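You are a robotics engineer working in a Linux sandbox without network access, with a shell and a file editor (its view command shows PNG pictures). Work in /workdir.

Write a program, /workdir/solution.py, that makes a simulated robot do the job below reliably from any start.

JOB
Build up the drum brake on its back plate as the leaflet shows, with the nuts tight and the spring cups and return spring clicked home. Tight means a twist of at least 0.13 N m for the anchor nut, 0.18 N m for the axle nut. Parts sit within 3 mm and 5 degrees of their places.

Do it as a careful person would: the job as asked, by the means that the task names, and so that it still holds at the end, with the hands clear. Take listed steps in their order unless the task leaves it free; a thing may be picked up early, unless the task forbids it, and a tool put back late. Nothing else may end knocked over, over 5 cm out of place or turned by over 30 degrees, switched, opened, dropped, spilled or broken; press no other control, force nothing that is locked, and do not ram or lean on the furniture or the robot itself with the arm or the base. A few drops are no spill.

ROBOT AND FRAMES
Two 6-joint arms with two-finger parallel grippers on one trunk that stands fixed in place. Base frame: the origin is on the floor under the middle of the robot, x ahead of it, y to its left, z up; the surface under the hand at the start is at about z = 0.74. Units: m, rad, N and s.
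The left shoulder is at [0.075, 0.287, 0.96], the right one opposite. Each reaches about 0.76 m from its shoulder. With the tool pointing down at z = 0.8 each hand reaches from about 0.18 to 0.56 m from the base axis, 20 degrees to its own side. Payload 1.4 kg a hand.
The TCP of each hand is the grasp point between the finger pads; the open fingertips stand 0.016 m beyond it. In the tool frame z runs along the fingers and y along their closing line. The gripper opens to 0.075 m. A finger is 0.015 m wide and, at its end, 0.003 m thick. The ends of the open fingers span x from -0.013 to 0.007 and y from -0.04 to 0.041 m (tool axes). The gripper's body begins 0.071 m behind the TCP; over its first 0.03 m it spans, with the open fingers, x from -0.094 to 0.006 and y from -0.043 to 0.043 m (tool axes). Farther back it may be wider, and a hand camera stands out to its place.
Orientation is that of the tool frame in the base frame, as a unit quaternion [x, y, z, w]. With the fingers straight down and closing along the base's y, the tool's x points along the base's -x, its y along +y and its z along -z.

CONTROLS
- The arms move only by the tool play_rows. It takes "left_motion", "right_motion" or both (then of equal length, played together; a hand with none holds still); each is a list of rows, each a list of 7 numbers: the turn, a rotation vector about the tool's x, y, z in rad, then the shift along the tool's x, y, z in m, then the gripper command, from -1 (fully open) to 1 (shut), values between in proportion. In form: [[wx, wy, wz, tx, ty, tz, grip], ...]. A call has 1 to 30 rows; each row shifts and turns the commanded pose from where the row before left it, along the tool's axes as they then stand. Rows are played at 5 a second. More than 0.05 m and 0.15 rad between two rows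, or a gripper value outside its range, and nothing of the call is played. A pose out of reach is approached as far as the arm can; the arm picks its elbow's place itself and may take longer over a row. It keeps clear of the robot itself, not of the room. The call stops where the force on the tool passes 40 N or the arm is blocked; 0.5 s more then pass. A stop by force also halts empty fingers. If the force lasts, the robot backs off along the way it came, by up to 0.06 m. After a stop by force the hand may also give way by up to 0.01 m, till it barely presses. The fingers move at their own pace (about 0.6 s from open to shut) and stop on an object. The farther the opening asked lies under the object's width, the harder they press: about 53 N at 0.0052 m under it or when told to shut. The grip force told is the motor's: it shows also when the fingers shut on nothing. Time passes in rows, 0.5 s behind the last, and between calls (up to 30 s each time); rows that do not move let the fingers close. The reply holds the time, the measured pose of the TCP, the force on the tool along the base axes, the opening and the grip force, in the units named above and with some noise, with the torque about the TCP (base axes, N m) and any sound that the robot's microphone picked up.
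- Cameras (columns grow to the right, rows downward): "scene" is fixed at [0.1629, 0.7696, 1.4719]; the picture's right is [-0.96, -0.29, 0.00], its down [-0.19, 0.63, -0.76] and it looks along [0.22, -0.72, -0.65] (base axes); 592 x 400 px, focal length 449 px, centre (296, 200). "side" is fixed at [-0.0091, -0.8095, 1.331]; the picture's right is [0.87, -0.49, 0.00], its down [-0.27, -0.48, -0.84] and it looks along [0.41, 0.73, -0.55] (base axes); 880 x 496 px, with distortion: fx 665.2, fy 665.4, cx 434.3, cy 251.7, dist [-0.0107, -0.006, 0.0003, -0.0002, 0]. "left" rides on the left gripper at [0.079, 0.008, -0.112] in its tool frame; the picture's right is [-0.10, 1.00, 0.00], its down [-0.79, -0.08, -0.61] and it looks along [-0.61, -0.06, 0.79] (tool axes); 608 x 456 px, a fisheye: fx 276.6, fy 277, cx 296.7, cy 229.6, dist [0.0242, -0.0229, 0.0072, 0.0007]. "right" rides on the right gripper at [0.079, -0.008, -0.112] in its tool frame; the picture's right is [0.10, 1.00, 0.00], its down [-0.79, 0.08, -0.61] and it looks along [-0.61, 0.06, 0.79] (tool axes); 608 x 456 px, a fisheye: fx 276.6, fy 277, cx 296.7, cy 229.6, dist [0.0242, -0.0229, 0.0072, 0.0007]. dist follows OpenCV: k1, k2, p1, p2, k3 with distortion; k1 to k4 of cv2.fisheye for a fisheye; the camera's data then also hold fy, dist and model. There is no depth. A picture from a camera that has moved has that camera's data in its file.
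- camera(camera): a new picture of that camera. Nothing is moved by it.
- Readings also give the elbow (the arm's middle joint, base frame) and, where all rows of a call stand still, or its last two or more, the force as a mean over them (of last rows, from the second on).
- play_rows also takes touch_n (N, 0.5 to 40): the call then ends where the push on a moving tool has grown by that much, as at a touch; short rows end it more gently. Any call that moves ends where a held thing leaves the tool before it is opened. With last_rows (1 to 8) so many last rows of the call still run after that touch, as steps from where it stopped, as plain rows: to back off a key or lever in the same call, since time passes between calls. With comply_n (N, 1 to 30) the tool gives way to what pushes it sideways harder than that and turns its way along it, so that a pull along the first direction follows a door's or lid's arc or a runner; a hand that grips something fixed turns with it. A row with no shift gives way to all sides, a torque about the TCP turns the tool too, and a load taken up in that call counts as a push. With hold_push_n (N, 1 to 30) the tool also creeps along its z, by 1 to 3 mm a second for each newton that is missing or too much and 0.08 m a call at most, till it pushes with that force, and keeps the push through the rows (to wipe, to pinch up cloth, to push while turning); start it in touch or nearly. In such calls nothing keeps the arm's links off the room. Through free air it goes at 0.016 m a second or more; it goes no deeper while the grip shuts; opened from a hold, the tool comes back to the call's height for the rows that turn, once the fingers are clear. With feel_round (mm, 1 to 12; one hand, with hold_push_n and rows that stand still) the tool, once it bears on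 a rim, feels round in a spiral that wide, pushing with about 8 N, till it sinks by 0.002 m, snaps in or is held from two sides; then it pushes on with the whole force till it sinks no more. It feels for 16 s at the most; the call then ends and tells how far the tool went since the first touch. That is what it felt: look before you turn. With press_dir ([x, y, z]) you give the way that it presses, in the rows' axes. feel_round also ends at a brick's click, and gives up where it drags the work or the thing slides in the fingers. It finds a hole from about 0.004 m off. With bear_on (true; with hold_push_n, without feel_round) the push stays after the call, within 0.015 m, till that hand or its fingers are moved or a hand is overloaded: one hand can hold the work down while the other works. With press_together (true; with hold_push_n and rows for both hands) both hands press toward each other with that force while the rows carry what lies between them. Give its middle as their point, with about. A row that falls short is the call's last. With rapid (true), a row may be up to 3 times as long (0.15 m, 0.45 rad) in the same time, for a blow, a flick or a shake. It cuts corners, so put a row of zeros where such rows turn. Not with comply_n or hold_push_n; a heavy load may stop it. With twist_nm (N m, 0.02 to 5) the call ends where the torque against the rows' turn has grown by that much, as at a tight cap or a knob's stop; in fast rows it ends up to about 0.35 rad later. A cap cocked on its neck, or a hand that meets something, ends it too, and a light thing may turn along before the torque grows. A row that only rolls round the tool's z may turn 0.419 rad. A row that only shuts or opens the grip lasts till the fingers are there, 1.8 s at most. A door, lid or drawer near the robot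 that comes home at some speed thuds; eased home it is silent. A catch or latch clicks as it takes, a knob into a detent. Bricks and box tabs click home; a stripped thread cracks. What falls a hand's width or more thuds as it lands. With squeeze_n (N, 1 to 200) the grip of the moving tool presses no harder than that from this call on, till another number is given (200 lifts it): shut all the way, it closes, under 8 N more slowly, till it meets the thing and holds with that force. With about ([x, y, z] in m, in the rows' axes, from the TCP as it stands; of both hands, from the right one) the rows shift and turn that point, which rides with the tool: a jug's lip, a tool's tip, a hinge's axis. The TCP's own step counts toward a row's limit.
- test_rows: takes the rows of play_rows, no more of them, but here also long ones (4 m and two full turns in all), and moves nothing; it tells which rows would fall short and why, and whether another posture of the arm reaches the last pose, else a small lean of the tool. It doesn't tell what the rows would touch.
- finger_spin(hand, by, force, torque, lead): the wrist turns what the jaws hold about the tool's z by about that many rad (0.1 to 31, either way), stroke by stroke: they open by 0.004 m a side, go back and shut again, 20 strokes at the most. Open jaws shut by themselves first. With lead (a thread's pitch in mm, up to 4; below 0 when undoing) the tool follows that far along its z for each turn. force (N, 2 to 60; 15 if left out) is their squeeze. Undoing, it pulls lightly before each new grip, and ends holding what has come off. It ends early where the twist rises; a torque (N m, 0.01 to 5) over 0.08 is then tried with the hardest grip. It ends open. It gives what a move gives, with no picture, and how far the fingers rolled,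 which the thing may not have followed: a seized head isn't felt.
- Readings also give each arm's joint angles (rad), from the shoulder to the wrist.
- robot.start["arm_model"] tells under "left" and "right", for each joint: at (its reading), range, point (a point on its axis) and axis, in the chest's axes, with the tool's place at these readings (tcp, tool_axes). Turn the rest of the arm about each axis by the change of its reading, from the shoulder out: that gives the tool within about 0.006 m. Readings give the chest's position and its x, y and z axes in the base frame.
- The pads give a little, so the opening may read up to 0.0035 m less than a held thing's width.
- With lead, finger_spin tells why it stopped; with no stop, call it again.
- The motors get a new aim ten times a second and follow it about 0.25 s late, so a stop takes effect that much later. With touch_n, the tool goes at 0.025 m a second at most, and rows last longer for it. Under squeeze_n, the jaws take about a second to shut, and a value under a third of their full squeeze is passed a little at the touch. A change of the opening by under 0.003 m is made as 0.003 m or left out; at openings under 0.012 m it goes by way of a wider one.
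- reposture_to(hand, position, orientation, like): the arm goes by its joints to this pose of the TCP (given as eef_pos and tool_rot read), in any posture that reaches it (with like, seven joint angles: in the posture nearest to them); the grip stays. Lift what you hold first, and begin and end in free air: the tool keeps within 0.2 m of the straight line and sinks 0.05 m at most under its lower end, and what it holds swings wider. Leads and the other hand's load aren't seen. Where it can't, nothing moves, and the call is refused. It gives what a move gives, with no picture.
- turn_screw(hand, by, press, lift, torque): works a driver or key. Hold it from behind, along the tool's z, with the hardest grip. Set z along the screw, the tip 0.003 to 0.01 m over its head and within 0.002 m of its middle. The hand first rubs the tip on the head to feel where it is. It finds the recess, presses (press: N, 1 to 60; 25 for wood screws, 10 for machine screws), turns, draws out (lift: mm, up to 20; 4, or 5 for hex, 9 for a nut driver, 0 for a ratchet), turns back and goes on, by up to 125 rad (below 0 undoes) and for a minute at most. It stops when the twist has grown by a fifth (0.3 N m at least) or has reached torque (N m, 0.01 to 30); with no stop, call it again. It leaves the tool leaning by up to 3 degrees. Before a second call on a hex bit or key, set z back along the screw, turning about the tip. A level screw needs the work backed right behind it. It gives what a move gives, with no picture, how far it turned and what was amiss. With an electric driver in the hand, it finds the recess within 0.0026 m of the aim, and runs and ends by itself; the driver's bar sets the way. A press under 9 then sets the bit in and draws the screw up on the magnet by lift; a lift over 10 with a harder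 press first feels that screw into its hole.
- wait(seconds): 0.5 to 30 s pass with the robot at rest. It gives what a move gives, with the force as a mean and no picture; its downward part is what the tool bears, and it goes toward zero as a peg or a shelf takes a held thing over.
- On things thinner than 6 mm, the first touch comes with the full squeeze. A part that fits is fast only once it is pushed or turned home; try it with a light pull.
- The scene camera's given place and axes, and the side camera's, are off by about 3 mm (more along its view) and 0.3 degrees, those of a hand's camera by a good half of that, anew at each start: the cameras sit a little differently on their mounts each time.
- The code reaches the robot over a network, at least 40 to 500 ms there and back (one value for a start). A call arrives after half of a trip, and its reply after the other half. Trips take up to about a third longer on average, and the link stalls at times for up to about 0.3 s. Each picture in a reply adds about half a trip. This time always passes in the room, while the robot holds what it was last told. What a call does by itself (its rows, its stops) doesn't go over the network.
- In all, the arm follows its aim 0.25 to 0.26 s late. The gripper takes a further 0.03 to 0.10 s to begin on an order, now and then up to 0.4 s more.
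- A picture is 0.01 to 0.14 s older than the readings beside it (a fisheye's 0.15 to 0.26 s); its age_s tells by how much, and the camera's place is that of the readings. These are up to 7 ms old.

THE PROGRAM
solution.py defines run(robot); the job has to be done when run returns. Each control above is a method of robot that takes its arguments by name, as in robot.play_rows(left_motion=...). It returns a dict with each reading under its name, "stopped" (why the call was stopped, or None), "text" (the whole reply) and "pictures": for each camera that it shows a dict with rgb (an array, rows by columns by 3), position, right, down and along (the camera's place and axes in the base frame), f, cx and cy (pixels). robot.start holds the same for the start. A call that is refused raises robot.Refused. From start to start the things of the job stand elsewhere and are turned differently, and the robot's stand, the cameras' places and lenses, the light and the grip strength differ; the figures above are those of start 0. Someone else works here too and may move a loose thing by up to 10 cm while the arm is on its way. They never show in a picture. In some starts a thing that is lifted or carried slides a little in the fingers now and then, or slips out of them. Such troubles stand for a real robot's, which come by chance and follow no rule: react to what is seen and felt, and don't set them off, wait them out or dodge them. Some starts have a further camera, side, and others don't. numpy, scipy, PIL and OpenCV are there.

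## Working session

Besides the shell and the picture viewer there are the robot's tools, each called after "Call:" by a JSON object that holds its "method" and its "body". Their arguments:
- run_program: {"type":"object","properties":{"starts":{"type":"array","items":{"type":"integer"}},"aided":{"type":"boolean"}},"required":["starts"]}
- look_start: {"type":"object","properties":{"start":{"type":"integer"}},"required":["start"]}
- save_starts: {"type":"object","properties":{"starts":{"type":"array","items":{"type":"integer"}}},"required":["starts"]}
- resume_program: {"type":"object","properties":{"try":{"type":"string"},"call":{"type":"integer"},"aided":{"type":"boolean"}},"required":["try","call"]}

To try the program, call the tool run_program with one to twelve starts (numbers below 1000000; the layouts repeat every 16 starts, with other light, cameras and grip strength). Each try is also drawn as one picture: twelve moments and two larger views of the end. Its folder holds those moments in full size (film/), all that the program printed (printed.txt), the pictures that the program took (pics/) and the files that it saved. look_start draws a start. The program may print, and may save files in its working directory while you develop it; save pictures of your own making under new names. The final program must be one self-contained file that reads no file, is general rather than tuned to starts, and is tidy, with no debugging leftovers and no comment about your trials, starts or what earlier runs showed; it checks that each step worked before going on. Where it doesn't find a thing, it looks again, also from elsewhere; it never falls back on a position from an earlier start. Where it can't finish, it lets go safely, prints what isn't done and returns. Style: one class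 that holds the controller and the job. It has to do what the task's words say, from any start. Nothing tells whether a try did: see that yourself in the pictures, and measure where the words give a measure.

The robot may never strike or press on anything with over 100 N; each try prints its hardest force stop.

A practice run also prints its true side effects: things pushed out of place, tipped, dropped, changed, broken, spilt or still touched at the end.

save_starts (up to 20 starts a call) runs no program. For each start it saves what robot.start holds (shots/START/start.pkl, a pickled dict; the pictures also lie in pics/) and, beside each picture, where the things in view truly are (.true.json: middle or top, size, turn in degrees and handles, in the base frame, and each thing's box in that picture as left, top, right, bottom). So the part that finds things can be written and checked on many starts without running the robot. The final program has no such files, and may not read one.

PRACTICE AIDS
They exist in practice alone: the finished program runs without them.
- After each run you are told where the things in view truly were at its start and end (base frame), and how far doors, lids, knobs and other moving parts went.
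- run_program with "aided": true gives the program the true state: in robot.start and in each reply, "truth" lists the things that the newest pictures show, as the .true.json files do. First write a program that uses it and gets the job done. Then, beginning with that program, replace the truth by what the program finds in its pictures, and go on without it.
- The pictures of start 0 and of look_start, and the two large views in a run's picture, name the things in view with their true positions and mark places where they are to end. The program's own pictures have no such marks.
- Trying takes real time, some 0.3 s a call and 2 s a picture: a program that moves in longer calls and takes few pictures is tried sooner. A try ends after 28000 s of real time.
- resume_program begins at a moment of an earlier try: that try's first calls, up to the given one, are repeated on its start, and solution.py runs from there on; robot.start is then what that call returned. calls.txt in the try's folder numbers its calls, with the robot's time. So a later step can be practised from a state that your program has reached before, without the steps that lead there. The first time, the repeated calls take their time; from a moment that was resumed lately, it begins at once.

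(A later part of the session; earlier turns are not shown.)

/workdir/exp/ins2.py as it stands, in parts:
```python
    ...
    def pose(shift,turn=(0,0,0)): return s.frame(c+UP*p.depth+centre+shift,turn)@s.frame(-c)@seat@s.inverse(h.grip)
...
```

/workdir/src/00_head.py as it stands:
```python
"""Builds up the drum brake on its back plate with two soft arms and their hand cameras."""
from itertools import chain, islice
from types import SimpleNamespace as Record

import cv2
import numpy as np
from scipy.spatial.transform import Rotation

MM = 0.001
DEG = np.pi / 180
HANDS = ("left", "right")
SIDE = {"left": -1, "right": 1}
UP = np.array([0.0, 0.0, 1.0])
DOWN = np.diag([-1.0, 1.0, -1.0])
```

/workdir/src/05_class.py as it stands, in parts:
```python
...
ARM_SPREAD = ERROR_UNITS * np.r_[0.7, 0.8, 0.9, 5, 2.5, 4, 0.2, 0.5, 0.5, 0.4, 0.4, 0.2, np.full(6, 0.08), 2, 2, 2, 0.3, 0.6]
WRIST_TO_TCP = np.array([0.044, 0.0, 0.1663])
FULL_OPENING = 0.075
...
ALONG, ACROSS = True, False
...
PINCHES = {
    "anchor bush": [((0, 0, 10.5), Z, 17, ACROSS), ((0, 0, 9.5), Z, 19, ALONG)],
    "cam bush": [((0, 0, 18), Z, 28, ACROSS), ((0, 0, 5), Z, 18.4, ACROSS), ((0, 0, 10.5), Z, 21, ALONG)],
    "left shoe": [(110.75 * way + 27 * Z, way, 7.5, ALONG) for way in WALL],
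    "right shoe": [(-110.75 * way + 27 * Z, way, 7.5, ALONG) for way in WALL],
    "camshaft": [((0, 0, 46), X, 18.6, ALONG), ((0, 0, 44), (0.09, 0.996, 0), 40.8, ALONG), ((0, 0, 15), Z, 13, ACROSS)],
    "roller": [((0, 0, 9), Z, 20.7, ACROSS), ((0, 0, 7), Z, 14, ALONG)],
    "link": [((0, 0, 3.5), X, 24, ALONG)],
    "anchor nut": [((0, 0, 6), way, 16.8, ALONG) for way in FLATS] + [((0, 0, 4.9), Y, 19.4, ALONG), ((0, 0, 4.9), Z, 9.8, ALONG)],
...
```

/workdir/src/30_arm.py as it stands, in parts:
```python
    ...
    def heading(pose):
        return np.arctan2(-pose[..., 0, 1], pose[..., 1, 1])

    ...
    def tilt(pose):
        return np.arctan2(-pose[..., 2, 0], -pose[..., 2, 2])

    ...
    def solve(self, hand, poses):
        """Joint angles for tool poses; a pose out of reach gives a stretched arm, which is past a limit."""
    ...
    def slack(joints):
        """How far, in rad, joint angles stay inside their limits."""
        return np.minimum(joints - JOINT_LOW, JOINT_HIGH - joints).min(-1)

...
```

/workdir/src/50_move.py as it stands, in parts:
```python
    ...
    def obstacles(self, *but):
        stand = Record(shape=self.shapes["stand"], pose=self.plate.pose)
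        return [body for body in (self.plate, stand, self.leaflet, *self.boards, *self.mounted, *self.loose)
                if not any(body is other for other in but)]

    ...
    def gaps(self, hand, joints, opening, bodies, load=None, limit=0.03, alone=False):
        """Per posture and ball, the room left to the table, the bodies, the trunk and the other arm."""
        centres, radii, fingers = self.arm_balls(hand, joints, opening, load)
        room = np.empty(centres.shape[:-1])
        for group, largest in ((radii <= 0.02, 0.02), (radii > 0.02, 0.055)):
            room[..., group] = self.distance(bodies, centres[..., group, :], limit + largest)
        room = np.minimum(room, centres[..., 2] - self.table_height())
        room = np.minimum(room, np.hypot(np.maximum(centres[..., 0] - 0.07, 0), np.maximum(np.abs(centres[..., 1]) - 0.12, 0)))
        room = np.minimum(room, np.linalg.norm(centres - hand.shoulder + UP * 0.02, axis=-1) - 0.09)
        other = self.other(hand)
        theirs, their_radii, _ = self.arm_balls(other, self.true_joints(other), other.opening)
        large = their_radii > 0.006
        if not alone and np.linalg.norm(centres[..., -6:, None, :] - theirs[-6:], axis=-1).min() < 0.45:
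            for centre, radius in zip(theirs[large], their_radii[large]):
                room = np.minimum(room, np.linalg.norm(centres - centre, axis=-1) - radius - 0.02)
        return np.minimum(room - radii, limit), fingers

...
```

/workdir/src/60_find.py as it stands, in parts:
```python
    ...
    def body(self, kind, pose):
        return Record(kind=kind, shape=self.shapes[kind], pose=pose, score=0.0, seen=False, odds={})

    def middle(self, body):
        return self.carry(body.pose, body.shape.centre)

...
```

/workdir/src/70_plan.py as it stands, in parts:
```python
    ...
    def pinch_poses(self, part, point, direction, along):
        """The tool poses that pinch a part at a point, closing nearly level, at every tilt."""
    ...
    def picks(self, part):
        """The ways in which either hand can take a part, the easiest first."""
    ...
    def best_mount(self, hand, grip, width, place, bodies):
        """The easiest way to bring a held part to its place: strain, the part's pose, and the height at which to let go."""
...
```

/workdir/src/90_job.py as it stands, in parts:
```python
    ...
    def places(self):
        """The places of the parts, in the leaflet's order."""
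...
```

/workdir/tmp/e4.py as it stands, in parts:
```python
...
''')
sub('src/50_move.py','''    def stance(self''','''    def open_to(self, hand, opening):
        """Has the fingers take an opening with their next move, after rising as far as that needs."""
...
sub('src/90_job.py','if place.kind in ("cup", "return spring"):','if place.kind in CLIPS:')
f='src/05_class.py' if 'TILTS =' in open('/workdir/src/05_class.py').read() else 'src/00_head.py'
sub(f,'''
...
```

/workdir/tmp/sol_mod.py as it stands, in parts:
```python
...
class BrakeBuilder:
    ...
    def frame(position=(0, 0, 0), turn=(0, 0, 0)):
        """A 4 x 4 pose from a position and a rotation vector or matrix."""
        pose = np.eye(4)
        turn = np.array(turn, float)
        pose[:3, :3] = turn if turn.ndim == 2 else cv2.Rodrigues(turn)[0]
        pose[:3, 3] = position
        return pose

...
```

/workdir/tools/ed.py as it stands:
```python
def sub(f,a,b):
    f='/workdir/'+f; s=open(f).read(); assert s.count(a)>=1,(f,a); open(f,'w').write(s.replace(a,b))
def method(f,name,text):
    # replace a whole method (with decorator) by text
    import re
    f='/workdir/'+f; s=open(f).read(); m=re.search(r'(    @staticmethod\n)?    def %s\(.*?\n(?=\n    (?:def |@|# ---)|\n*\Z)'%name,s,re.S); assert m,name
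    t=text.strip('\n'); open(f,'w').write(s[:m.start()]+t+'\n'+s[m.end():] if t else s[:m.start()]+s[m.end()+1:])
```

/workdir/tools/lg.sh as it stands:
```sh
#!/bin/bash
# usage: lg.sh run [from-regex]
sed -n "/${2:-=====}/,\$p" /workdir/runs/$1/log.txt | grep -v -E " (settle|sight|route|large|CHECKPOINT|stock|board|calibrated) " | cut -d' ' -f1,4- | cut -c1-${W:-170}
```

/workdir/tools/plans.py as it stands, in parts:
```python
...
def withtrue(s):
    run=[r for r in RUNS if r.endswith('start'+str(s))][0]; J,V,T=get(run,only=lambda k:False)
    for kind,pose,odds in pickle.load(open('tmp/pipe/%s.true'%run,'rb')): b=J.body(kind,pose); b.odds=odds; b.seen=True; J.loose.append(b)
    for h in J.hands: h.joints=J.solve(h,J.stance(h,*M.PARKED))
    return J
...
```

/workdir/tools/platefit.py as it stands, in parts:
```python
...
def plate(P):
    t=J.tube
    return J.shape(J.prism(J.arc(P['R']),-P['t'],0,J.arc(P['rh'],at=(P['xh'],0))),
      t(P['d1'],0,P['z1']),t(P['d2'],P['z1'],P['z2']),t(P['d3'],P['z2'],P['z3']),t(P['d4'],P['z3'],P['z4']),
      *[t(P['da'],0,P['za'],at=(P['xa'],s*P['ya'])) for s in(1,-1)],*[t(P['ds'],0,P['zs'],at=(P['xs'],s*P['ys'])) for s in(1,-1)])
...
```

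```bash
cd /workdir; cat src/60_find.py; grep -h -B1 -A3 "out of reach" runs/018_*/replies.txt | cut -c1-330 | head -14; grep -h "heard" runs/01[89]_*/replies.txt | sed 's/[0-9.]\+/#/g' | sort | uniq -c | sort -rn | head -20
```

```text
    # ------------------------------------------------------------------ finding the parts

    def body(self, kind, pose):
        return Record(kind=kind, shape=self.shapes[kind], pose=pose, score=0.0, seen=False, odds={})

    def middle(self, body):
        return self.carry(body.pose, body.shape.centre)

    def lowest(self, body):
        return (self.carry(body.pose, body.shape.balls[:, :3])[:, 2] - body.shape.balls[:, 3]).min()

    def laid(self, kind, turn, spot, floor):
        """A part with that turn and its middle over a spot, standing on a level floor."""
        body = self.body(kind, self.frame(turn=turn))
        body.pose[:3, 3] = np.r_[spot[:2] - self.middle(body)[:2], floor - self.lowest(body)]
        return body

    def rest_turns(self, kind, step, tilts=None):
        """The turns in which a part may lie, a step of yaw (degrees) apart."""
        traits, turns = KINDS[kind], []
        for tilt in [tilt for tilt in tilts or traits.rests if tilt <= 90 or not traits.reversible]:
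            span = (180 if traits.reversible and tilt == 90 else 360) if tilt % 180 else 360 / (traits.order or 360)
            turns += [self.spin(2, yaw * DEG) @ self.spin(1, tilt * DEG) for yaw in np.arange(0, span - 0.1, step)]
        return turns

    def clearest(self, views, body, count):
        """The views that show most of a body, and largest."""
        points, others = self.carry(body.pose, body.shape.balls[::len(body.shape.balls) // 16, :3]), self.obstacles(body)
        ranked = []
        for view in views:
            sight = view.pose[:3, 3] - self.middle(body)
            if np.linalg.norm(sight) < 0.55:
                seen = self.sample(view.free, self.project(view, points), cv2.INTER_NEAREST) > 0
                seen[seen] = ~self.hidden(others, points[seen] + UP * 2 * MM, view.pose[:3, 3]) if seen.any() else []
                if seen.mean() > 0.4:
                    ranked.append((seen.mean() ** 2 * sight[2] / np.linalg.norm(sight) ** 3, view))
        return [view for _, view in sorted(ranked, key=lambda entry: -entry[0])[:count]]

    def refine(self, body, views, shift, rise, tilt, yaw, reaches, others=()):
        """Fits a body's pose to views, within the given spreads."""
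        found = self.fit([body], views, self.frame(self.middle(body)), np.array([shift, shift, rise, tilt, tilt, yaw]), reaches, others)
        body.pose, body.score, body.amount = found.move @ body.pose, found.score, found.amount
        return body

    def edge_maps(self, views):
        """The edges of the views laid on level planes, 10 mm apart, as maps of edge direction."""
        x0, x1, y0, y1 = WORK_AREA
        size = round((x1 - x0) / MAP_CELL), round((y1 - y0) / MAP_CELL)
        maps, cover = np.zeros((7, *size, 2), np.float32), np.full(size, 0.2, np.float32)
        coarse = np.stack(np.meshgrid(np.linspace(x0, x1, 70), np.linspace(y0, y1, 130), [self.table_height()], indexing="ij"), -1)[:, :, 0]
        for view in views:
            eye, field = view.pose[:3, 3], self.edge_fields(view).direction
            view.fields = None
            rows, columns = np.nonzero(np.hypot(field[..., 0], field[..., 1]) > 0.3)
            strength = field[rows, columns, 0] + 1j * field[rows, columns, 1]
            pixels, normal = np.c_[columns, rows].astype(float), np.angle(strength) / 2
            rays, next_rays = (self.sight_lines(view, at) for at in (pixels, pixels + np.c_[np.sin(normal), -np.cos(normal)]))
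            steep = rays[:, 2] < -0.5
            slopes, next_slopes = (ray[steep, :2] / -ray[steep, 2:] for ray in (rays, next_rays))
            step = (next_slopes - slopes) @ [1, 1j]
            votes = np.abs(strength[steep]) * step ** 2 / np.abs(step) * rays[steep, 2] ** 4
            for level, layer in enumerate(maps):
                drop = eye[2] - self.table_height() - level * 10 * MM
                cells = np.round((eye[:2] + slopes * drop - [x0, y0]) / MAP_CELL).astype(int)
                inside = np.all((cells >= 0) & (cells < size), axis=1)
                np.add.at(layer, tuple(cells[inside].T), np.c_[votes.real, votes.imag][inside] * drop / MAP_CELL)
            cosine = (eye - coarse)[..., 2] / np.linalg.norm(eye - coarse, axis=-1)
            seen = self.sample(view.free, self.project(view, coarse), cv2.INTER_NEAREST) * (cosine > 0.5) * cosine ** 4
            cover += cv2.resize(seen, size[::-1])
        return [np.clip(cv2.GaussianBlur(layer, (0, 0), 1.3) / cover[..., None], -0.5, 0.5) for layer in maps]

    def sweep(self, maps, bodies, count, allowed=None):
        """Slides each of the bodies over the edge maps; gives those that match best, moved to their places."""
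        x0, _, y0, _ = WORK_AREA
        best, which = np.full(maps[0].shape[:2], -1.0, np.float32), np.zeros(maps[0].shape[:2], int)
        for number, body in enumerate(bodies):
            middle = self.middle(body)
            points, directions, _ = self.contour(body, middle + UP * 50)
            shown = ~self.hidden([body], points, middle + UP * 50) & (np.abs(directions[:, 2]) < 0.5)
            votes = (directions[:, :2] @ [1, 1j]) ** 2 / shown.sum()
            cells = np.round((points - middle)[:, :2] / MAP_CELL).astype(int)
            levels = np.clip(np.round((points[:, 2] - self.table_height()) / (10 * MM)), 0, 6).astype(int)
            half, total = np.abs(cells).max(0), 0
            for level in np.flatnonzero(np.bincount(levels[shown]) > 0.15 * shown.sum()):
                kernel, chosen = np.zeros((*(2 * half + 1), 2), np.float32), shown & (levels == level)
                np.add.at(kernel, tuple((cells[chosen] + half).T), np.c_[votes.real, votes.imag][chosen])
                total = total + cv2.matchTemplate(np.pad(maps[level], [half[[0, 0]], half[[1, 1]], (0, 0)]), kernel, cv2.TM_CCORR)
            which[total > best] = number
            best = np.maximum(best, total)
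        peaks = np.argwhere(best >= cv2.dilate(best, np.ones((9, 9))))
        peaks = [peak for peak in peaks[np.argsort(-best[tuple(peaks.T)])] if allowed is None or allowed(peak * MAP_CELL + [x0, y0])]
        found = []
        for peak in peaks[:count]:
            body = bodies[which[tuple(peak)]]
            found.append(self.body(body.kind, self.frame((*(peak * MAP_CELL + [x0, y0] - self.middle(body)[:2]), 0)) @ body.pose))
        return found

    def find_boards(self, views, maps):
        """Places the two boards, and has the arms' models agree with them."""
        self.boards = []
        for side, kind in zip(SIDES, ("left board", "right board")):
            trials = [self.laid(kind, (0, 0, yaw * DEG), np.zeros(2), self.table_height()) for yaw in np.arange(-12, 12.1, 1.5)]
            trials = self.sweep(maps, trials, 3, lambda spot: 0.2 < side * (spot[1] - self.plate.pose[1, 3]) < 0.4)
            for trial in trials:
                self.refine(trial, self.clearest(views, trial, 5), 5 * MM, 0.01 * MM, 0, 0.02, (4, 3, 2, 1.2))
            self.boards.append(max(trials, key=lambda trial: trial.score - 3 * abs((trial.pose - self.plate.pose)[0, 3])))
            self.note("board", self.boards[-1].score, self.twist(self.inverse(self.plate.pose) @ self.boards[-1].pose) * 1000)  #dev
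            self.forget_fields(views)
        for _ in range(2):
            sightings = [self.sight_plate(view, 4, boards=self.boards) for view in views]
            self.sightings = [sighting for sighting in sightings if sighting]
            self.forget_fields(views)
            self.calibrate_arms(self.sightings, False)
            for view in views:
                self.repose(view)
            for board in self.boards:
                self.refine(board, self.clearest(views, board, 7), 5 * MM, 0.01 * MM, 0, 0.02, (2, 1.2))
                self.forget_fields(views)
                self.note("board", board.score, self.twist(self.inverse(self.plate.pose) @ board.pose) * 1000)  #dev
        self.anchor(views)

    def anchor(self, views):
        """Corrects the views' poses by the plate and the boards in them."""
        for view in views:
            sighting = self.sight_plate(view, boards=self.boards)
            view.pose, view.fields = self.plate.pose @ sighting.camera if sighting else view.pose, None

    @staticmethod
    def forget_fields(views):
        for view in views:
            view.fields = None

    def find_large(self, kind, views, maps):
        """Fits of a large part at the likeliest places for it, best first."""
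        fits = []
        for floor in {"link": (1.2,), "camshaft": (0, 1)}.get(kind, (0.7,)):
            trials = [self.laid(kind, turn, np.zeros(2), self.table_height() + floor * BOARD_HEIGHT) for turn in self.rest_turns(kind, 5)]
            for body in self.sweep(maps, trials, 5, self.open_ground):
                chosen = self.clearest(views, body, 4)
                if chosen:
                    for reaches in ((7, 5, 3), (3, 2, 1.2, 0.8)):
                        self.refine(body, chosen, 8 * MM, 10 * MM, 0.08, 0.08, reaches, self.obstacles())
                    fits.append(body)
                    self.note("large", kind, self.middle(body), body.score)  #dev
                self.forget_fields(views)
        return sorted(fits, key=lambda body: -body.score)

    def open_ground(self, spot):
        """Whether a spot lies clear of the plate's stand and the leaflet."""
        point = np.r_[spot[:2], self.table_height() + 0.01]
        return np.linalg.norm(point - self.plate.pose[:3, 3]) > 0.11 and self.distance([self.leaflet], point[None])[0] > 5 * MM

    def find_return_spring(self, views):
        """Fits of the return spring, in each way that it may lie, to the red streaks in the views; best first."""
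        streaks, fits = [], []
        for view in views:
            red, green, blue = np.moveaxis(cv2.GaussianBlur(view.rgb, (0, 0), 0.8) + 4.0, -1, 0)
            mask = ((red > 1.6 * np.maximum(green, blue)) & (red > 50) & (view.free > 0)).astype(np.uint8)
            count, labels, stats, _ = cv2.connectedComponentsWithStats(cv2.morphologyEx(mask, cv2.MORPH_OPEN, np.ones((4, 4))))
            for label in 1 + np.flatnonzero(stats[1:, cv2.CC_STAT_AREA] > 150):
                rays, eye = self.sight_lines(view, np.argwhere(labels == label)[:, ::-1]), view.pose[:3, 3]
                points = eye + rays * (self.table_height() + 0.015 - eye[2]) / np.minimum(rays[:, 2:], -0.1)
                axes = np.linalg.eigh(np.cov(points[:, :2].T))[1].T[::-1]
                low, high = np.percentile(points[:, :2] @ axes.T, (1, 99), axis=0)
                if 0.05 < (high - low)[0] < 0.17 and (high - low)[1] < 0.03 and rays[:, 2].mean() < -0.6:
                    spot = np.r_[(low + high) / 2 @ axes, points[0, 2]]
                    whole = np.exp(-((high - low)[0] / 0.015 - 5.6) ** 2) + 0.3
                    streaks.append((-rays[:, 2].mean() * whole / np.linalg.norm(spot - eye), view, spot, np.arctan2(*axes[0, ::-1])))
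        for _, view, spot, bearing in sorted(streaks, key=lambda streak: -streak[0])[:2]:
            for roll in np.arange(0, 360, 45) * DEG:
                body = self.body("return spring", self.frame(spot, self.spin(2, bearing + np.pi / 2) @ self.spin(1, roll)))
                self.snap(body, view, 0.012)
                self.refine(body, [view], 4 * MM, 8 * MM, 0.1, 0.1, (3, 2, 1.2), self.obstacles())
                chosen = [view] + self.clearest([other for other in views if other is not view], body, 3)
                fits.append(self.triangulate(body, chosen, self.obstacles(), 0.15))
                self.note("large", "spring", self.middle(body), roll / DEG, np.arccos(body.pose[2, 2]) / DEG, body.score)  #dev
            self.forget_fields(views)
        return sorted(fits, key=lambda body: -body.score)

    def snap(self, body, view, span, ways=(X, Y, 0.4 * Z)):
        """Shifts a body within a span, along the ways by their length, to where it matches a view best; gives how well."""
        edges, middle = self.visible_edges(view, [body]), self.middle(body)
        if edges.weights.sum() < 8:
            return 0.0
        match, shift = self.best_shifts(view, edges, span * view.lens.fx / np.linalg.norm(middle - view.pose[:3, 3]))[0]
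        slopes = (self.project(view, middle + np.multiply(ways, MM)) - self.project(view, middle)).T / MM
        body.pose[:3, 3] += np.linalg.pinv(slopes, 0.2) @ shift @ np.array(ways)
        return match / (edges.weights.sum() + 10)

    def colour_match(self, body, view):
        """What a brass or blue part's score gains by filling just the patch of its colour in a view."""
        sign = {"brass": -1, "blue": 0.7}.get(KINDS[body.kind].colour)
        pixels = self.project(view, self.carry(body.pose, body.shape.balls[:, :3]))
        low, high = np.maximum(pixels.min(0) - 20, 0).astype(int), np.maximum(pixels.max(0) + 20, 0).astype(int)
        window = np.s_[low[1]:high[1], low[0]:high[0]]
        model = cv2.erode(self.silhouettes(view, [body]), np.ones((5, 5)))[window] & view.free[window]
        if sign is None or model.sum() < 40:
            return 0.0
        red, _, blue = np.moveaxis(np.log(view.rgb[window] + 15.0), -1, 0)
        tint = sign * (blue - red)
        coloured = (tint > np.median(tint[view.free[window] > model]) + 0.22) & (view.free[window] > 0)
        _, labels = cv2.connectedComponents(coloured.astype(np.uint8))
        patch = np.argwhere(np.isin(labels, labels[(model > 0) & coloured]))[:, ::-1]
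        hulls = [cv2.fillPoly(np.zeros_like(model), [cv2.convexHull(points.astype(np.int32))], 1) if len(points) else 0 * model
                 for points in (patch, np.argwhere(model)[:, ::-1])]
        return 0.6 * max((hulls[0] & hulls[1]).sum() / (hulls[0] | hulls[1]).sum() - 0.6, 0)

    def colour_near(self, view, spot):
        rings = np.vstack([self.arc(radius) for radius in (2.5, 5, 7.5)]) * MM
        red, green, blue = self.sample(view.rgb, self.project(view, spot + np.c_[rings, np.zeros(len(rings))])).T + 4.0
        shares = {"red": np.mean(red > 1.65 * np.maximum(green, blue)), "blue": np.mean(blue > 1.45 * red),
                  "brass": np.mean((blue < 0.42 * red) & (green > 0.6 * red)), "grey": 0.2}
        return max(shares, key=shares.get)

    def blobs(self, views, known):
        """Places where something small, and not yet known, stands out from its ground; the plainest first."""
        x0, x1, y0, y1 = WORK_AREA
        grid = np.stack(np.meshgrid(np.arange(x0, x1, MAP_CELL), np.arange(y0, y1, MAP_CELL), [0.0], indexing="ij"), -1)[:, :, 0]
        grid[..., 2] = self.floor_under(grid, [self.plate, *self.boards, *self.mounted]) + 7 * MM
        total, cover = np.zeros(grid.shape[:2]), np.zeros(grid.shape[:2])
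        for view in views:
            eye = view.pose[:3, 3]
            cosine = (eye - grid)[..., 2] / np.linalg.norm(eye - grid, axis=-1)
            seen = cosine > 0.62
            pixels = self.project(view, grid[seen])
            size = int(0.024 * view.lens.fx / (eye[2] - self.table_height())) * 2 + 1
            red, green, blue = np.moveaxis(np.log(cv2.GaussianBlur(view.rgb, (0, 0), 0.8) + 10.0), -1, 0)
            tint, light = (np.clip(image, 0, 255).astype(np.uint8) for image in ((blue - red) * 80 + 160, green * 70 - 150))
            odd = np.maximum(np.abs(tint - cv2.medianBlur(tint, size).astype(np.float32)) - 5,
                             0.6 * (light - cv2.medianBlur(light, size).astype(np.float32)) - 10)
            weight = np.zeros(seen.shape)
            weight[seen] = self.sample(view.free & (1 - self.silhouettes(view, known)), pixels, cv2.INTER_NEAREST)
            weight *= cosine ** 5 / (eye[2] - self.table_height()) ** 2
            total[seen] += weight[seen] * self.sample(np.clip(odd / 20, 0, 1), pixels)
            cover += weight
        odd = cv2.GaussianBlur(total / (cover + 0.5), (0, 0), 2.2)
        odd -= cv2.GaussianBlur(odd, (0, 0), 5) * 0.7
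        self.odd = odd  #dev
        peaks = (odd >= cv2.dilate(odd, np.ones((7, 7)))) & (odd > BLOB_FLOOR)
        peaks[peaks] = self.distance([self.leaflet], grid[peaks]) > 5 * MM
        order = np.argsort(-odd[peaks])
        return list(zip(odd[peaks][order], grid[peaks][order]))

    def floor_under(self, points, bodies, stands=False):
        """The height of the table, or of the bodies' broad level faces or even their low stands, under each point."""
        floor = np.full(points.shape[:-1], self.table_height())
        for body in bodies:
            for prism in body.shape.prisms:
                if prism.radius > 0.06 and prism.high - prism.low < 0.013 or stands and prism.high < 0.01:
                    over = self.outline_distance(prism, self.carry(self.inverse(body.pose), points * [1, 1, 0] + UP * body.pose[2, 3])) < 0
                    floor[over] = np.maximum(floor[over], body.pose[2, 3] + prism.high)
        return floor

    def silhouettes(self, view, bodies):
        """A mask of the bodies in a view, with a thin margin, but without the broad faces that things may lie on."""
        mask = np.zeros_like(view.free)
        for body in bodies:
            loose = any(body is other for other in self.loose)
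            patches = [] if body.shape.prisms else [ball[:3] + ball[3] * np.vstack([np.eye(3), -np.eye(3)]) for ball in body.shape.balls]
            for prism in body.shape.prisms:
                if loose or prism.radius < 0.06:
                    low, high = (np.c_[prism.loops[0], np.full(len(prism.loops[0]), level)] for level in (prism.low, prism.high))
                    patches += [high, *np.stack([low, high, np.roll(high, 1, 0), np.roll(low, 1, 0)], 1)]
            if patches:
                pixels = self.project(view, self.carry(body.pose, np.vstack(patches))).round().astype(np.int32)
                for patch in np.split(pixels, np.cumsum([len(patch) for patch in patches])[:-1]):
                    cv2.fillPoly(mask, [patch if body.shape.prisms else cv2.convexHull(patch)], 1)
        return cv2.dilate(mask, np.ones((5, 5)))

    def guesses(self, view, spot, kinds, tilts=None):
        """For the likeliest kinds and ways of lying, the best match near a spot in one view."""
        trials, best = [], {}
        for kind in kinds:
            span = max(0.008, 0.4 * (self.shapes[kind].high - self.shapes[kind].low).max())
            for turn in self.rest_turns(kind, 30 if tilts else 15 if KINDS[kind].order else 22.5, tilts):
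                body = self.grounded(self.laid(kind, turn, spot, 0))
                body.pose[:3, 3] += self.along_sight(view, spot, self.middle(body)[2]) - self.middle(body)
                trials.append((self.snap(body, view, span), (kind, round(turn[2, 2], 1)), body))
        for _, manner, body in sorted(trials, key=lambda trial: -trial[0]):
            best.setdefault(manner, body)
        for body in best.values():
            body.pose[:3, 3] += self.along_sight(view, self.middle(body), self.middle(self.grounded(body))[2]) - self.middle(body)
        return list(best.values())[:6]

    @staticmethod
    def along_sight(view, point, height):
        sight = point - view.pose[:3, 3]
        return point + sight * (height - point[2]) / sight[2]

    def triangulate(self, body, views, others, tilt=0.03):
        """Slides a body along the first view's line of sight to where the other views bear it out."""
        middle = self.middle(body)
        places = np.array([self.along_sight(views[0], middle, middle[2] + rise) for rise in np.arange(-0.016, 0.0161, 0.001)])
        support = np.zeros(len(places))
        for view in views[1:]:
            edges = self.visible_edges(view, [body], others)
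            if len(edges.points):
                support += self.edge_support(view, edges, self.project(view, places) - self.project(view, middle), 1.0) @ edges.weights
        if support.max() > 0:
            body.pose = self.frame(places[np.argmax(support)] - middle) @ body.pose
        return self.refine(body, views, 3 * MM, 4 * MM, tilt, 0.1, (2, 1.2, 0.8), others)

    def find_small(self, views, spot, kinds):
        """Rival fits of small parts near a spot, best first."""
        chosen, known = self.clearest(views, self.laid("cup", np.eye(3), spot, spot[2] - 7 * MM), 4), self.obstacles()
        if not chosen:
            return []
        colour = self.colour_near(chosen[0], spot)
        rivals = [self.refine(body, chosen[:1], 3 * MM, 3 * MM, 0.03, 0.2, (2, 1.2, 0.8), known)
                  for body in self.guesses(chosen[0], spot, [kind for kind in kinds if KINDS[kind].colour == colour])]
        rivals = [self.triangulate(body, chosen, known) for body in rivals if body.score + self.colour_match(body, chosen[0]) > 0.12]
        for body in rivals:
            body.score += self.colour_match(body, chosen[0])
        return sorted(rivals, key=lambda body: -body.score)

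time_s: 732.8
right hand out of reach, approached as far as the arm can: row 2 (row 2: the arm would meet the robot's body; short by 0.013 m and 0.0 rad)
right joints allow a turn about the tool's z of: [2.793, 0.0]
#252 play_rows {'right_motion': 23}
time_s: 739.3
--
time_s: 983.3
left hand out of reach, approached as far as the arm can: row 1 (row 1: joint 4 at its end (1 is at the shoulder); short by 0.006 m and 0.035 rad)
left joints allow a turn about the tool's z of: [1.745, -2.269]
#334 play_rows {'left_motion': 24}
time_s: 989.5
--
time_s: 1146.6
right hand out of reach, approached as far as the arm can: row 21 (row 21: the arm would meet the robot's body; short by 0.003 m and 0.0 rad)
     24 heard: snap
     17 heard: pop
      1 heard: thud
```

```bash
cd /workdir; grep -H "out of reach" runs/01[789]_*/replies.txt | sed -E 's/.*runs\/([^/]*)\/replies.txt:/\1 /; s/hand out of reach, approached as far as the arm can: row [0-9, ]*//; s/row [0-9]+: //; s/; short by.*//' | sort | uniq -c; grep -h -A0 "stopped" runs/01[789]_*/log.txt | cut -d' ' -f4- | sed 's/[0-9.]\+/#/g' | sort | uniq -c | sort -rn | head
```

```text
      1 017_start32 right (the arm would meet the robot's body
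      5 017_start36 left (the arm would meet the robot's body
      1 018_start48 left (joint 4 at its end (1 is at the shoulder)
      2 018_start48 right (the arm would meet the robot's body
      3 018_start49 left (the arm would meet the robot's body
     40 018_start51 left (the arm would meet the robot's body
      2 018_start59 left (joint 4 at its end (1 is at the shoulder)
      1 019_start51 right (the arm would meet the robot's body
      2 019_start54 left (joint 4 at its end (1 is at the shoulder)
      2 019_start57 right (joint 4 at its end (1 is at the shoulder)
     49 --
     12 layout # ['stopped', 'text', 'time_s', 'left_eef_pos', 'left_tool_rot', 'left_contact_force', 'left_mean force', 'left_wrist_torque', 'left_grip_width', 'left_finger_force', 'left_joint angles', 'left_elbow', 'right_eef_pos', 'right_tool_rot', 'right_contact_force', 'right_mean force', 'right_wrist_torque', 'right_grip_width', 'right_finger_force', 'right_joint angles', 'right_elbow', "right joints allow a turn about the tool's z of", 'chest position', 'chest axes', 'truth', 'pictures']
     11 stopped stopped in row # (left hand): the force on the tool passed its limit at # N (the readings are from after the stop); the commanded pose is now the measured one
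      7 stopped stopped in row # (left hand): the arm was blocked; the commanded pose is now the measured one
      5 stopped stopped in row # (right hand): the torque grew by the amount asked; the commanded pose is now the measured one
      5 stopped stopped in row # (right hand): the held thing left the tool; the commanded pose is now the measured one
      3 stopped stopped in row # (left hand): the torque grew by the amount asked; the commanded pose is now the measured one
      2 stopped stopped in row # (right hand): the force on the tool passed its limit at # N (the readings are from after the stop); the commanded pose is now the measured one
      2 stopped stopped in row # (right hand): the arm was blocked; the commanded pose is now the measured one
      2 stopped stopped in row # (left hand): the held thing left the tool; the commanded pose is now the measured one
```

```bash
cd /workdir; export OMP_NUM_THREADS=1 OPENBLAS_NUM_THREADS=1; cat tools/both.sh; cat tools/stock.py | head -40; ls tmp/pipe | head -40 | tr '\n' ' '; W=150 tools/lg.sh 019_start52 'guard done' | head -20
```

```text
#!/bin/bash
export OMP_NUM_THREADS=1 OPENBLAS_NUM_THREADS=1; cd /workdir
python $1 32 33 34 35 36 37 22 39 > tmp/o1.txt 2>&1 &
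python $1 40 41 26 27 44 45 46 31 > tmp/o2.txt 2>&1; wait; cat tmp/o1.txt tmp/o2.txt
# offline stock on cached pipe; caches loose list in tmp/pipe/RUN.loose
import sys; sys.path.insert(0,'/workdir/tools')
from pipe import *
def tilt(p): return np.arccos(np.clip(p.pose[2,2],-1,1))/DEG
def report(J,T,run):
    out=[]; used=set()
    for t in T:
        k=NAME[t['name']]; d=lambda p:np.linalg.norm((J.middle(p)-t['centre'])[:2]); p=min(J.loose,key=d)
        if d(p)>(.03 if 'shoe' in k else .014): out.append('MISS %s t%s %s'%(k,t.get('tilt'),np.round(t['centre'],3))); continue
        used.add(id(p))
        if p.kind!=k: out.append('%s t%s as %s %.2f/%.2f'%(k,t.get('tilt'),p.kind,p.odds.get(k,0),p.odds[p.kind]))
    rest=['%s %.2f (%.2f %.2f)'%(p.kind,p.odds[p.kind],*(J.middle(p)-J.plate.pose[:3,3])[:2]) for p in J.loose if id(p) not in used]
    print(run[4:],'L%d'%(int(run.split('start')[1])%16),'; '.join(out),'|| extra:','; '.join(rest),flush=True)
def withstock(run,**k):
    J,V,T=get(run,**k); J.loose=[]
    for kind,pose,odds in pickle.load(open('tmp/pipe/%s.loose'%run,'rb')): b=J.body(kind,pose); b.odds=odds; J.loose.append(b)
    return J,V,T
if __name__=='__main__':
    for run in sys.argv[1:]:
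        run=[r for r in RUNS if r.endswith('start'+run)][0]; J,V,T=get(run); J.take_stock(V); report(J,T,run)
        pickle.dump([(b.kind,b.pose,b.odds) for b in J.loose],open('tmp/pipe/%s.loose'%run,'wb'))
016_start22.loose 016_start22.pkl 016_start22.true 016_start26.loose 016_start26.pkl 016_start26.true 016_start27.loose 016_start27.pkl 016_start27.true 016_start31.loose 016_start31.pkl 017_start32.loose 017_start32.pkl 017_start32.true 017_start33.loose 017_start33.pkl 017_start33.true 017_start34.loose 017_start34.pkl 017_start34.true 017_start35.loose 017_start35.pkl 017_start35.true 017_start36.loose 017_start36.pkl 017_start36.true 017_start37.loose 017_start37.pkl 017_start37.true 017_start39.loose 017_start39.pkl 017_start39.true 017_start40.loose 017_start40.pkl 017_start40.true 017_start41.loose 017_start41.pkl 017_start41.true 017_start44.loose 017_start44.pkl 57 guard done
61 inspected cup [0.4508 -0.1603 0.7448] 0 0.335 cup/0:0.34 cup/5:0.23 cup/180:0.22
61 plan cup None False
65 inspected washer [0.4959 -0.2919 0.7644] 0 0.506 washer/0:0.50 cup/180:0.34 anchor nut/0:0.12
70 inspected cup [0.7252 0.155 0.7573] 2.09e-06 0.363 cup/0:0.35 anchor nut/0:0.30 anchor nut/0:0.29
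70 plan cup None False
74 inspected roller [0.6758 0.1327 0.7591] 1.21e-06 0.436 roller/0:0.43 cup/180:0.22 cup/180:0.22
74 plan cup None False
78 inspected steady spring [0.6295 0.1255 0.7596] 1.71e-06 0.497 steady spring/90:0.34 cup/180:0.22 anchor nut/0:0.21
78 plan cup None False
82 inspected anchor nut [0.4164 0.2523 0.7445] 1.48e-06 0.571 anchor nut/0:0.57 cup/180:0.31 cup/180:0.31
87 inspected anchor nut [0.6372 -0.3698 0.7585] 1.48e-06 0.439 anchor nut/0:0.43 roller/0:0.20 cup/90:0.19
91 inspected roller [0.5612 -0.2744 0.7599] 0 0.566 roller/0:0.55 cup/180:0.14 roller/90:0.14
95 inspected anchor bush [0.4517 -0.2645 0.7631] 1.71e-06 0.683 anchor bush/0:0.68 axle nut/90:0.20 axle nut/90:0.20
150 inspected cup [0.7255 0.1541 0.7567] 1.21e-06 0.344 cup/0:0.33 anchor nut/0:0.26 anchor nut/0:0.25
150 plan cup None False
154 inspected anchor nut [0.6269 0.1263 0.7603] 90 0.266 cup/180:0.24 cup/180:0.23 cup/0:0.22
154 plan cup None False
158 inspected roller [0.675 0.1321 0.759] 0 0.446 roller/0:0.44 cup/180:0.23 cup/180:0.23
158 plan cup None False
```

```bash
cd /workdir; export OMP_NUM_THREADS=1 OPENBLAS_NUM_THREADS=1; python - <<'E'
import sys; sys.path.insert(0,'tools')
from ed import *
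sub('src/50_move.py',"""        room = np.minimum(room, np.hypot(np.maximum(centres[..., 0] - 0.07, 0), np.maximum(np.abs(centres[..., 1]) - 0.12, 0)))
""","""        for front, side, top in TRUNK:
            room = np.minimum(room, np.linalg.norm(np.maximum(np.abs(centres) - [front, side, top], 0), axis=-1))
""")
sub('src/00_head.py',"import cv2","import cv2")
sub('src/05_class.py',"WRIST_TO_TCP =","TRUNK = ((0.07, 0.12, 2.0), (0.168, 0.45, 0.862))\nWRIST_TO_TCP =")
sub('src/05_class.py','''"link": [((0, 0, 3.5), X, 24, ALONG)],''','''"link": [((0, y, z), X, 24, ALONG) for y, z in ((0, 5.5), (22, 3), (-22, 3))],''')
E
grep -n "TRUNK\|SHOULDER =" src/05_class.py; cat > tmp/p1.py <<'E'
import sys; sys.path.insert(0,'/workdir/tools')
from plans import *
s,kind=sys.argv[1],sys.argv[2]; J=withtrue(s)
for p in J.places():
    part=max([b for b in J.loose if b.kind==p.kind],key=lambda b:.2*abs(b.pose[2,2])-.3*np.linalg.norm(J.middle(b)-p.pose[:3,3]))
    if kind in p.kind:
        pk=J.picks(part); print(p.kind,'place',p.pose[:3,3],'part',J.middle(part),'tilt',round(tilt(part)))
        for h in J.hands:
            own=[q for q in pk if q.hand is h]; by={}
            for q in own: by.setdefault(round(J.tilt(q.pose)/DEG),q)
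            print(' ',h.name,' '.join('t%d:%.1f/%.1f'%(t,q.strain,J.best_mount(h,q.grip,q.width,p,J.obstacles(part))[0]) for t,q in sorted(by.items())))
        near=sorted(J.loose,key=lambda b:np.linalg.norm(J.middle(b)-J.middle(part)))[1:3]; print('  near',[(b.kind,((J.middle(b)-J.middle(part))*1e3).round()) for b in near])
    J.loose=[b for b in J.loose if b is not part]; J.mounted.append(J.body(p.kind,p.pose))
E
python tmp/p1.py 36 cup; python tmp/p1.py 36 axle; tools/both.sh tools/plans.py
```

```text
9:SHOULDER = {name: np.array([0.06, -0.3 * SIDE[name], 0.96]) for name in HANDS}
14:TRUNK = ((0.07, 0.12, 2.0), (0.168, 0.45, 0.862))
cup place [0.606 0.013 0.824] part [0.727 0.154 0.757] tilt 0
  left 
  right 
  near [('return spring', array([-262.,   52.,   14.])), ('cup', array([-278., -315.,  -12.]))]
cup place [ 0.605 -0.163  0.824] part [ 0.449 -0.16   0.745] tilt 0
  left 
  right t-15:1.1/0.8 t-10:0.9/inf t-5:0.7/inf t0:0.6/inf t5:0.7/inf t10:0.7/inf t15:0.8/inf t20:0.9/inf t25:1.0/0.1
  near [('washer', array([  47., -130.,   17.])), ('axle nut', array([  55., -172.,   14.]))]
axle nut place [ 0.606 -0.075  0.873] part [ 0.505 -0.332  0.759] tilt 0
  left 
  right t-25:1.3/inf t-20:1.1/inf t-15:0.9/inf t-10:0.7/inf t-5:0.5/inf t0:0.4/inf t5:0.5/inf t10:0.6/inf t15:0.6/inf t20:0.7/inf t25:0.8/inf t30:0.9/inf t35:1.0/0.1 t40:1.1/0.1 t45:1.1/0.2 t50:1.2/0.2 t55:1.2/0.3
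  near []
L0 [ 0.41 -0.03] 8s roller(t90) NONE[0]; cup(t180) r t-15 s1.1/1.1 via1; return spring(t5) rX t50 s1.3/1.6
L1 [ 0.46 -0.03] 9s return spring(t125) l t-0 s0.5/0.3 via1
L2 [ 0.46 -0.03] 10s anchor bush(t90) r t-25 s0.9/1.6; camshaft(t89) l t30 s0.4/1.7 via1; return spring(t50) l t10 s0.8/3.2
L3 [ 0.46 -0.08] 10s return spring(t10) l t-0 s0.3/0.3 via1
L4 [ 0.61 -0.08] 14s cam bush(t0) l t10 s0.0/1.0 via1; camshaft(t0) rX t50 s0.3/2.0; roller(t0) l t55 s0.8/2.0 via1; roller(t0) r t55 s0.7/2.3; cup(t0) NONE[0]; return spring(t136) l t5 s0.1/3.0 via1
L5 [ 0.51 -0.07] 6s anchor bush(t90) r t40 s0.9/1.8; camshaft(t0) l t50 s0.5/2.3; roller(t180) NONE[0]
L6 [ 0.46 -0.07] 9s cup(t180) r t-15 s1.1/1.1 via1; return spring(t54) l t-0 s0.6/0.3 via1
L7 [ 0.51 -0.08] 89s left shoe(t2) NONE[25]; return spring(t169) NONE[1216]
L8 [ 0.51 -0.08] 139s anchor bush(t90) r t-20 s0.9/1.7; camshaft(t0) rX t60 s0.8/1.2; return spring(t180) NONE[91]
L9 [0.51 0.03] 9s anchor bush(t90) r t-25 s1.0/1.6; anchor bush(t90) l t20 s1.1/1.5 via1; roller(t90) r t30 s0.4/1.6 via1
L10 [ 0.56 -0.07] 9s cam bush(t0) rX t55 s0.6/1.3; camshaft(t0) l t45 s0.2/0.5 via1; roller(t0) r t55 s0.7/2.3; roller(t0) l t35 s0.6/1.8 via1; cup(t0) l t-0 s0.5/0.8 via1; return spring(t13) l t-0 s0.6/1.3 via1
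L11 [0.51 0.07] 9s roller(t180) l t-0 s0.8/1.9 via1; return spring(t47) l t10 s0.8/2.8
L12 [ 0.46 -0.08] 9s cam bush(t147) l t35 s1.2/0.9 via1; roller(t90) l t35 s1.2/2.1 via1; anchor nut(t180) l t-5 s1.6/1.7; return spring(t126) l t5 s0.1/0.3 via1
L13 [ 0.56 -0.03] 8s cam bush(t180) l t55 s0.5/1.3 via1; camshaft(t0) l t10 s0.0/1.2 via1; roller(t0) r t50 s0.7/2.7; roller(t0) NONE[0]; return spring(t3) rX t50 s0.6/1.0; axle nut(t90) NONE[0]
Traceback (most recent call last):
  File "/workdir/tools/plans.py", line 12, in <module>
    J=withtrue(s); out=[]; t0=time.time()
  File "/workdir/tools/plans.py", line 6, in withtrue
    for kind,pose,odds in pickle.load(open('tmp/pipe/%s.true'%run,'rb')): b=J.body(kind,pose); b.odds=odds; b.seen=True; J.loose.append(b)
                                      ~~~~^^^^^^^^^^^^^^^^^^^^^^^^^^^^^
FileNotFoundError: [Errno 2] No such file or directory: 'tmp/pipe/017_start46.true'
```

```bash
cd /workdir; export OMP_NUM_THREADS=1 OPENBLAS_NUM_THREADS=1; cat > tmp/p2.py <<'E'
import sys; sys.path.insert(0,'/workdir/tools')
from plans import *
M.TILTS=np.arange(-40,76,2.5)*DEG
for s,kind in [a.split(':') for a in sys.argv[1:]]:
  J=withtrue(s)
  for p in J.places():
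    part=max([b for b in J.loose if b.kind==p.kind],key=lambda b:.2*abs(b.pose[2,2])-.3*np.linalg.norm(J.middle(b)-p.pose[:3,3]))
    if kind in p.kind:
        near=sorted(J.loose,key=lambda b:np.linalg.norm(J.middle(b)-J.middle(part)))[1:3]
        print('L%d'%(int(s)%16),p.kind,'plate',J.plate.pose[:2,3],'part',J.middle(part),'tilt',round(tilt(part)),'axis',part.pose[:3,2].round(2),[(b.kind,((J.middle(b)-J.middle(part))*1e3).round()) for b in near])
        out=[]
        for point,d,w,al in M.PINCHES[part.kind]:
            P=J.pinch_poses(part,point,d,al)
            for h in J.hands if len(P) else ():
                Q=J.solve(h,P); sl=J.slack(Q); sl2=J.slack(J.solve(h,J.frame(M.UP*.03)@P)); ok=sl>-.1
                if not ok.any(): continue
                room,f=J.gaps(h,Q[ok],(w+7)*1e-3,J.obstacles(part),None,.014,alone=True)
                m=np.min([(sl[ok]-.04)/.25,room[:,f].min(1)/.005,(room[:,~f].min(1)-.0015)/.01],0)
                for i in np.argsort(-m)[:2]: out.append((m[i],'%s w%.0f t%.0f hd%.0f slack %.2f/%.2f j%d q%s fing %.1f other %.1f ball%d'%(h.name,w,J.tilt(P[ok][i])/DEG,J.heading(P[ok][i])/DEG,sl[ok][i],sl2[ok][i],np.argmin(np.minimum(Q[ok][i]-M.JOINT_LOW,M.JOINT_HIGH-Q[ok][i]))+1,Q[ok][i].round(1),room[i,f].min()*1e3,room[i,~f].min()*1e3,room[i,~f].argmin())))
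        for m,t in sorted(out,reverse=True)[:3]: print('    %.2f'%m,t)
    J.loose=[b for b in J.loose if b is not part]; J.mounted.append(J.body(p.kind,p.pose))
E
python tmp/p2.py 32:roller 36:cup 37:roller 45:roller 45:axle 39:left 40:return
```

```text
L0 roller plate [ 0.405 -0.025] part [ 0.55  -0.254  0.76 ] tilt 0 axis [-0. -0.  1.] [('cup', array([-28.,  93., -14.])), ('steady spring', array([-119.,   29.,   -0.]))]
    0.69 right w21 t-0 hd105 slack 0.41/0.41 j6 q[ 0.2  1.   1.1  1.   1.6 -1.6] fing 3.4 other 14.0 ball0
    0.69 right w21 t-0 hd90 slack 0.50/0.42 j4 q[ 0.2  1.1  1.   1.   1.6 -1.4] fing 3.4 other 13.9 ball16
    -4.48 left w21 t70 hd-45 slack -0.09/0.04 j3 q[ 0.9  1.7  0.4 -0.1  1.6  0. ] fing 2.1 other -43.3 ball76
L0 roller plate [ 0.405 -0.025] part [0.362 0.126 0.751] tilt 90 axis [-0.06  1.   -0.  ] [('link', array([-41.,  67.,  12.])), ('steady spring', array([68., 49.,  8.]))]
    -0.23 left w21 t23 hd-87 slack 0.97/1.00 j3 q[ 0.5  0.6  2.1  0.3  1.2 -1. ] fing -1.2 other 14.0 ball0
    -0.23 left w21 t20 hd-87 slack 1.00/1.03 j3 q[ 0.5  0.6  2.1  0.3  1.3 -1. ] fing -1.2 other 14.0 ball0
    -0.46 right w21 t25 hd93 slack 0.80/0.77 j3 q[ 0.9  1.   1.3  0.6  1.3 -0.7] fing -2.3 other 0.5 ball16
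L4 cup plate [ 0.606 -0.075] part [0.727 0.154 0.757] tilt 0 axis [0. 0. 1.] [('return spring', array([-262.,   52.,   14.])), ('cup', array([-278., -315.,  -12.]))]
    -0.06 left w19 t52 hd-0 slack 0.47/0.47 j3 q[0.3 1.3 0.9 0.1 1.8 0.2] fing -0.3 other 4.4 ball75
    -0.06 left w19 t52 hd-15 slack 0.52/0.52 j3 q[ 0.2  1.3  1.   0.   1.5 -0. ] fing -0.3 other 4.4 ball74
L4 cup plate [ 0.606 -0.075] part [ 0.449 -0.16   0.745] tilt 0 axis [-0. -0.  1.] [('washer', array([  47., -130.,   17.])), ('axle nut', array([  55., -172.,   14.]))]
    0.29 right w19 t-0 hd135 slack 0.16/0.15 j6 q[ 0.5  0.7  1.8  0.7  1.6 -1.9] fing 1.4 other 14.0 ball0
    0.29 right w19 t-0 hd-60 slack 0.77/0.71 j6 q[0.2 0.8 1.6 0.7 1.6 1.3] fing 1.4 other 14.0 ball0
    -0.01 left w19 t28 hd-60 slack 0.22/0.16 j3 q[ 0.9  1.3  0.7  0.7  1.5 -0.1] fing -0.0 other 14.0 ball0
L5 roller plate [ 0.506 -0.075] part [0.594 0.128 0.76 ] tilt 0 axis [ 0. -0.  1.] [('steady spring', array([-63.,  -3.,  -0.])), ('link', array([-171.,   15.,    3.]))]
    0.45 left w21 t20 hd15 slack 0.19/0.11 j3 q[0.3 1.3 0.6 0.9 1.8 0.6] fing 2.2 other 14.0 ball0
    0.45 left w21 t20 hd-0 slack 0.28/0.21 j3 q[0.3 1.2 0.7 0.8 1.7 0.3] fing 2.2 other 14.0 ball0
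    -0.69 right w21 t52 hd15 slack 0.03/0.02 j3 q[0.7 1.5 0.5 0.3 1.9 0.3] fing 1.7 other -5.4 ball76
L5 roller plate [ 0.506 -0.075] part [ 0.691 -0.327  0.748] tilt 180 axis [ 0. -0. -1.] [('axle nut', array([-114.,   74.,   12.])), ('anchor nut', array([-160.,  -44.,   10.]))]
    -2.03 right w21 t50 hd45 slack 0.09/0.08 j3 q[-0.2  1.5  0.6  0.6  0.9 -0.8] fing -10.2 other -1.1 ball75
    -2.06 right w21 t55 hd45 slack 0.30/0.30 j3 q[-0.2  1.4  0.8  0.4  0.8 -0.7] fing -10.3 other -14.3 ball71
L13 roller plate [ 0.555 -0.026] part [ 0.664 -0.257  0.76 ] tilt 0 axis [0. 0. 1.] [('axle nut', array([-19.,  82.,  -7.])), ('steady spring', array([-85.,  30.,  -0.]))]
    0.38 right w21 t30 hd-0 slack 0.16/0.09 j3 q[0.1 1.3 0.6 0.7 1.6 0.1] fing 1.9 other 14.0 ball0
    0.36 right w21 t32 hd-0 slack 0.34/0.29 j3 q[0.1 1.3 0.8 0.5 1.6 0.1] fing 1.8 other 14.0 ball0
L13 roller plate [ 0.555 -0.026] part [0.747 0.298 0.748] tilt 0 axis [-0. -0.  1.] [('cup', array([-127.,  -71.,   10.])), ('steady spring', array([-166., -123.,   12.]))]
    -0.71 left w21 t52 hd-15 slack -0.08/-0.08 j3 q[-0.   1.6  0.4  0.3  1.3 -0.2] fing 1.7 other -5.6 ball74
    -0.71 left w21 t52 hd-0 slack 0.09/0.10 j3 q[0.  1.5 0.6 0.2 1.6 0. ] fing 1.7 other -5.6 ball74
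L13 axle nut plate [ 0.555 -0.026] part [ 0.646 -0.175  0.753] tilt 90 axis [ 0.22  0.98 -0.  ] []
    -0.31 right w13 t30 hd-12 slack 0.17/0.11 j3 q[0.2 1.3 0.6 0.7 1.8 0.4] fing -1.6 other -0.8 ball36
    -0.42 right w13 t32 hd-12 slack 0.33/0.29 j3 q[0.2 1.3 0.8 0.6 1.8 0.4] fing -1.6 other -2.7 ball36
    -2.75 right w28 t65 hd78 slack -0.08/-0.05 j3 q[-0.   1.6  0.4  0.8  0.5 -1.1] fing -1.5 other -26.0 ball73
L7 left shoe plate [ 0.506 -0.075] part [0.588 0.227 0.771] tilt 2 axis [ 0.01 -0.03  1.  ] [('roller', array([  38., -100.,  -11.])), ('steady spring', array([ -56., -102.,  -11.]))]
    1.25 left w8 t25 hd7 slack 0.52/0.46 j3 q[0.3 1.1 1.  0.7 1.7 0.3] fing 14.0 other 14.0 ball0
    1.25 left w8 t23 hd7 slack 0.40/0.33 j3 q[0.3 1.1 0.9 0.8 1.7 0.3] fing 14.0 other 14.0 ball0
    1.25 left w8 t22 hd1 slack 0.55/0.50 j3 q[0.3 1.1 1.  0.7 1.7 0.2] fing 14.0 other 14.0 ball0
L8 return spring plate [ 0.506 -0.076] part [0.373 0.204 0.755] tilt 180 axis [-0. -0. -1.] [('anchor nut', array([207., 175., -10.])), ('axle nut', array([  72., -449.,    4.]))]
    0.29 left w13 t-0 hd90 slack 0.43/0.43 j6 q[0.1 0.5 2.2 0.5 1.6 1.6] fing 1.4 other 14.0 ball0
    0.29 left w13 t-0 hd-90 slack 0.82/0.82 j6 q[ 0.3  0.5  2.1  0.5  1.6 -1.2] fing 1.4 other 14.0 ball0
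    0.29 left w13 t-0 hd90 slack 0.38/0.38 j6 q[0.1 0.5 2.2 0.5 1.6 1.7] fing 1.4 other 14.0 ball0
```

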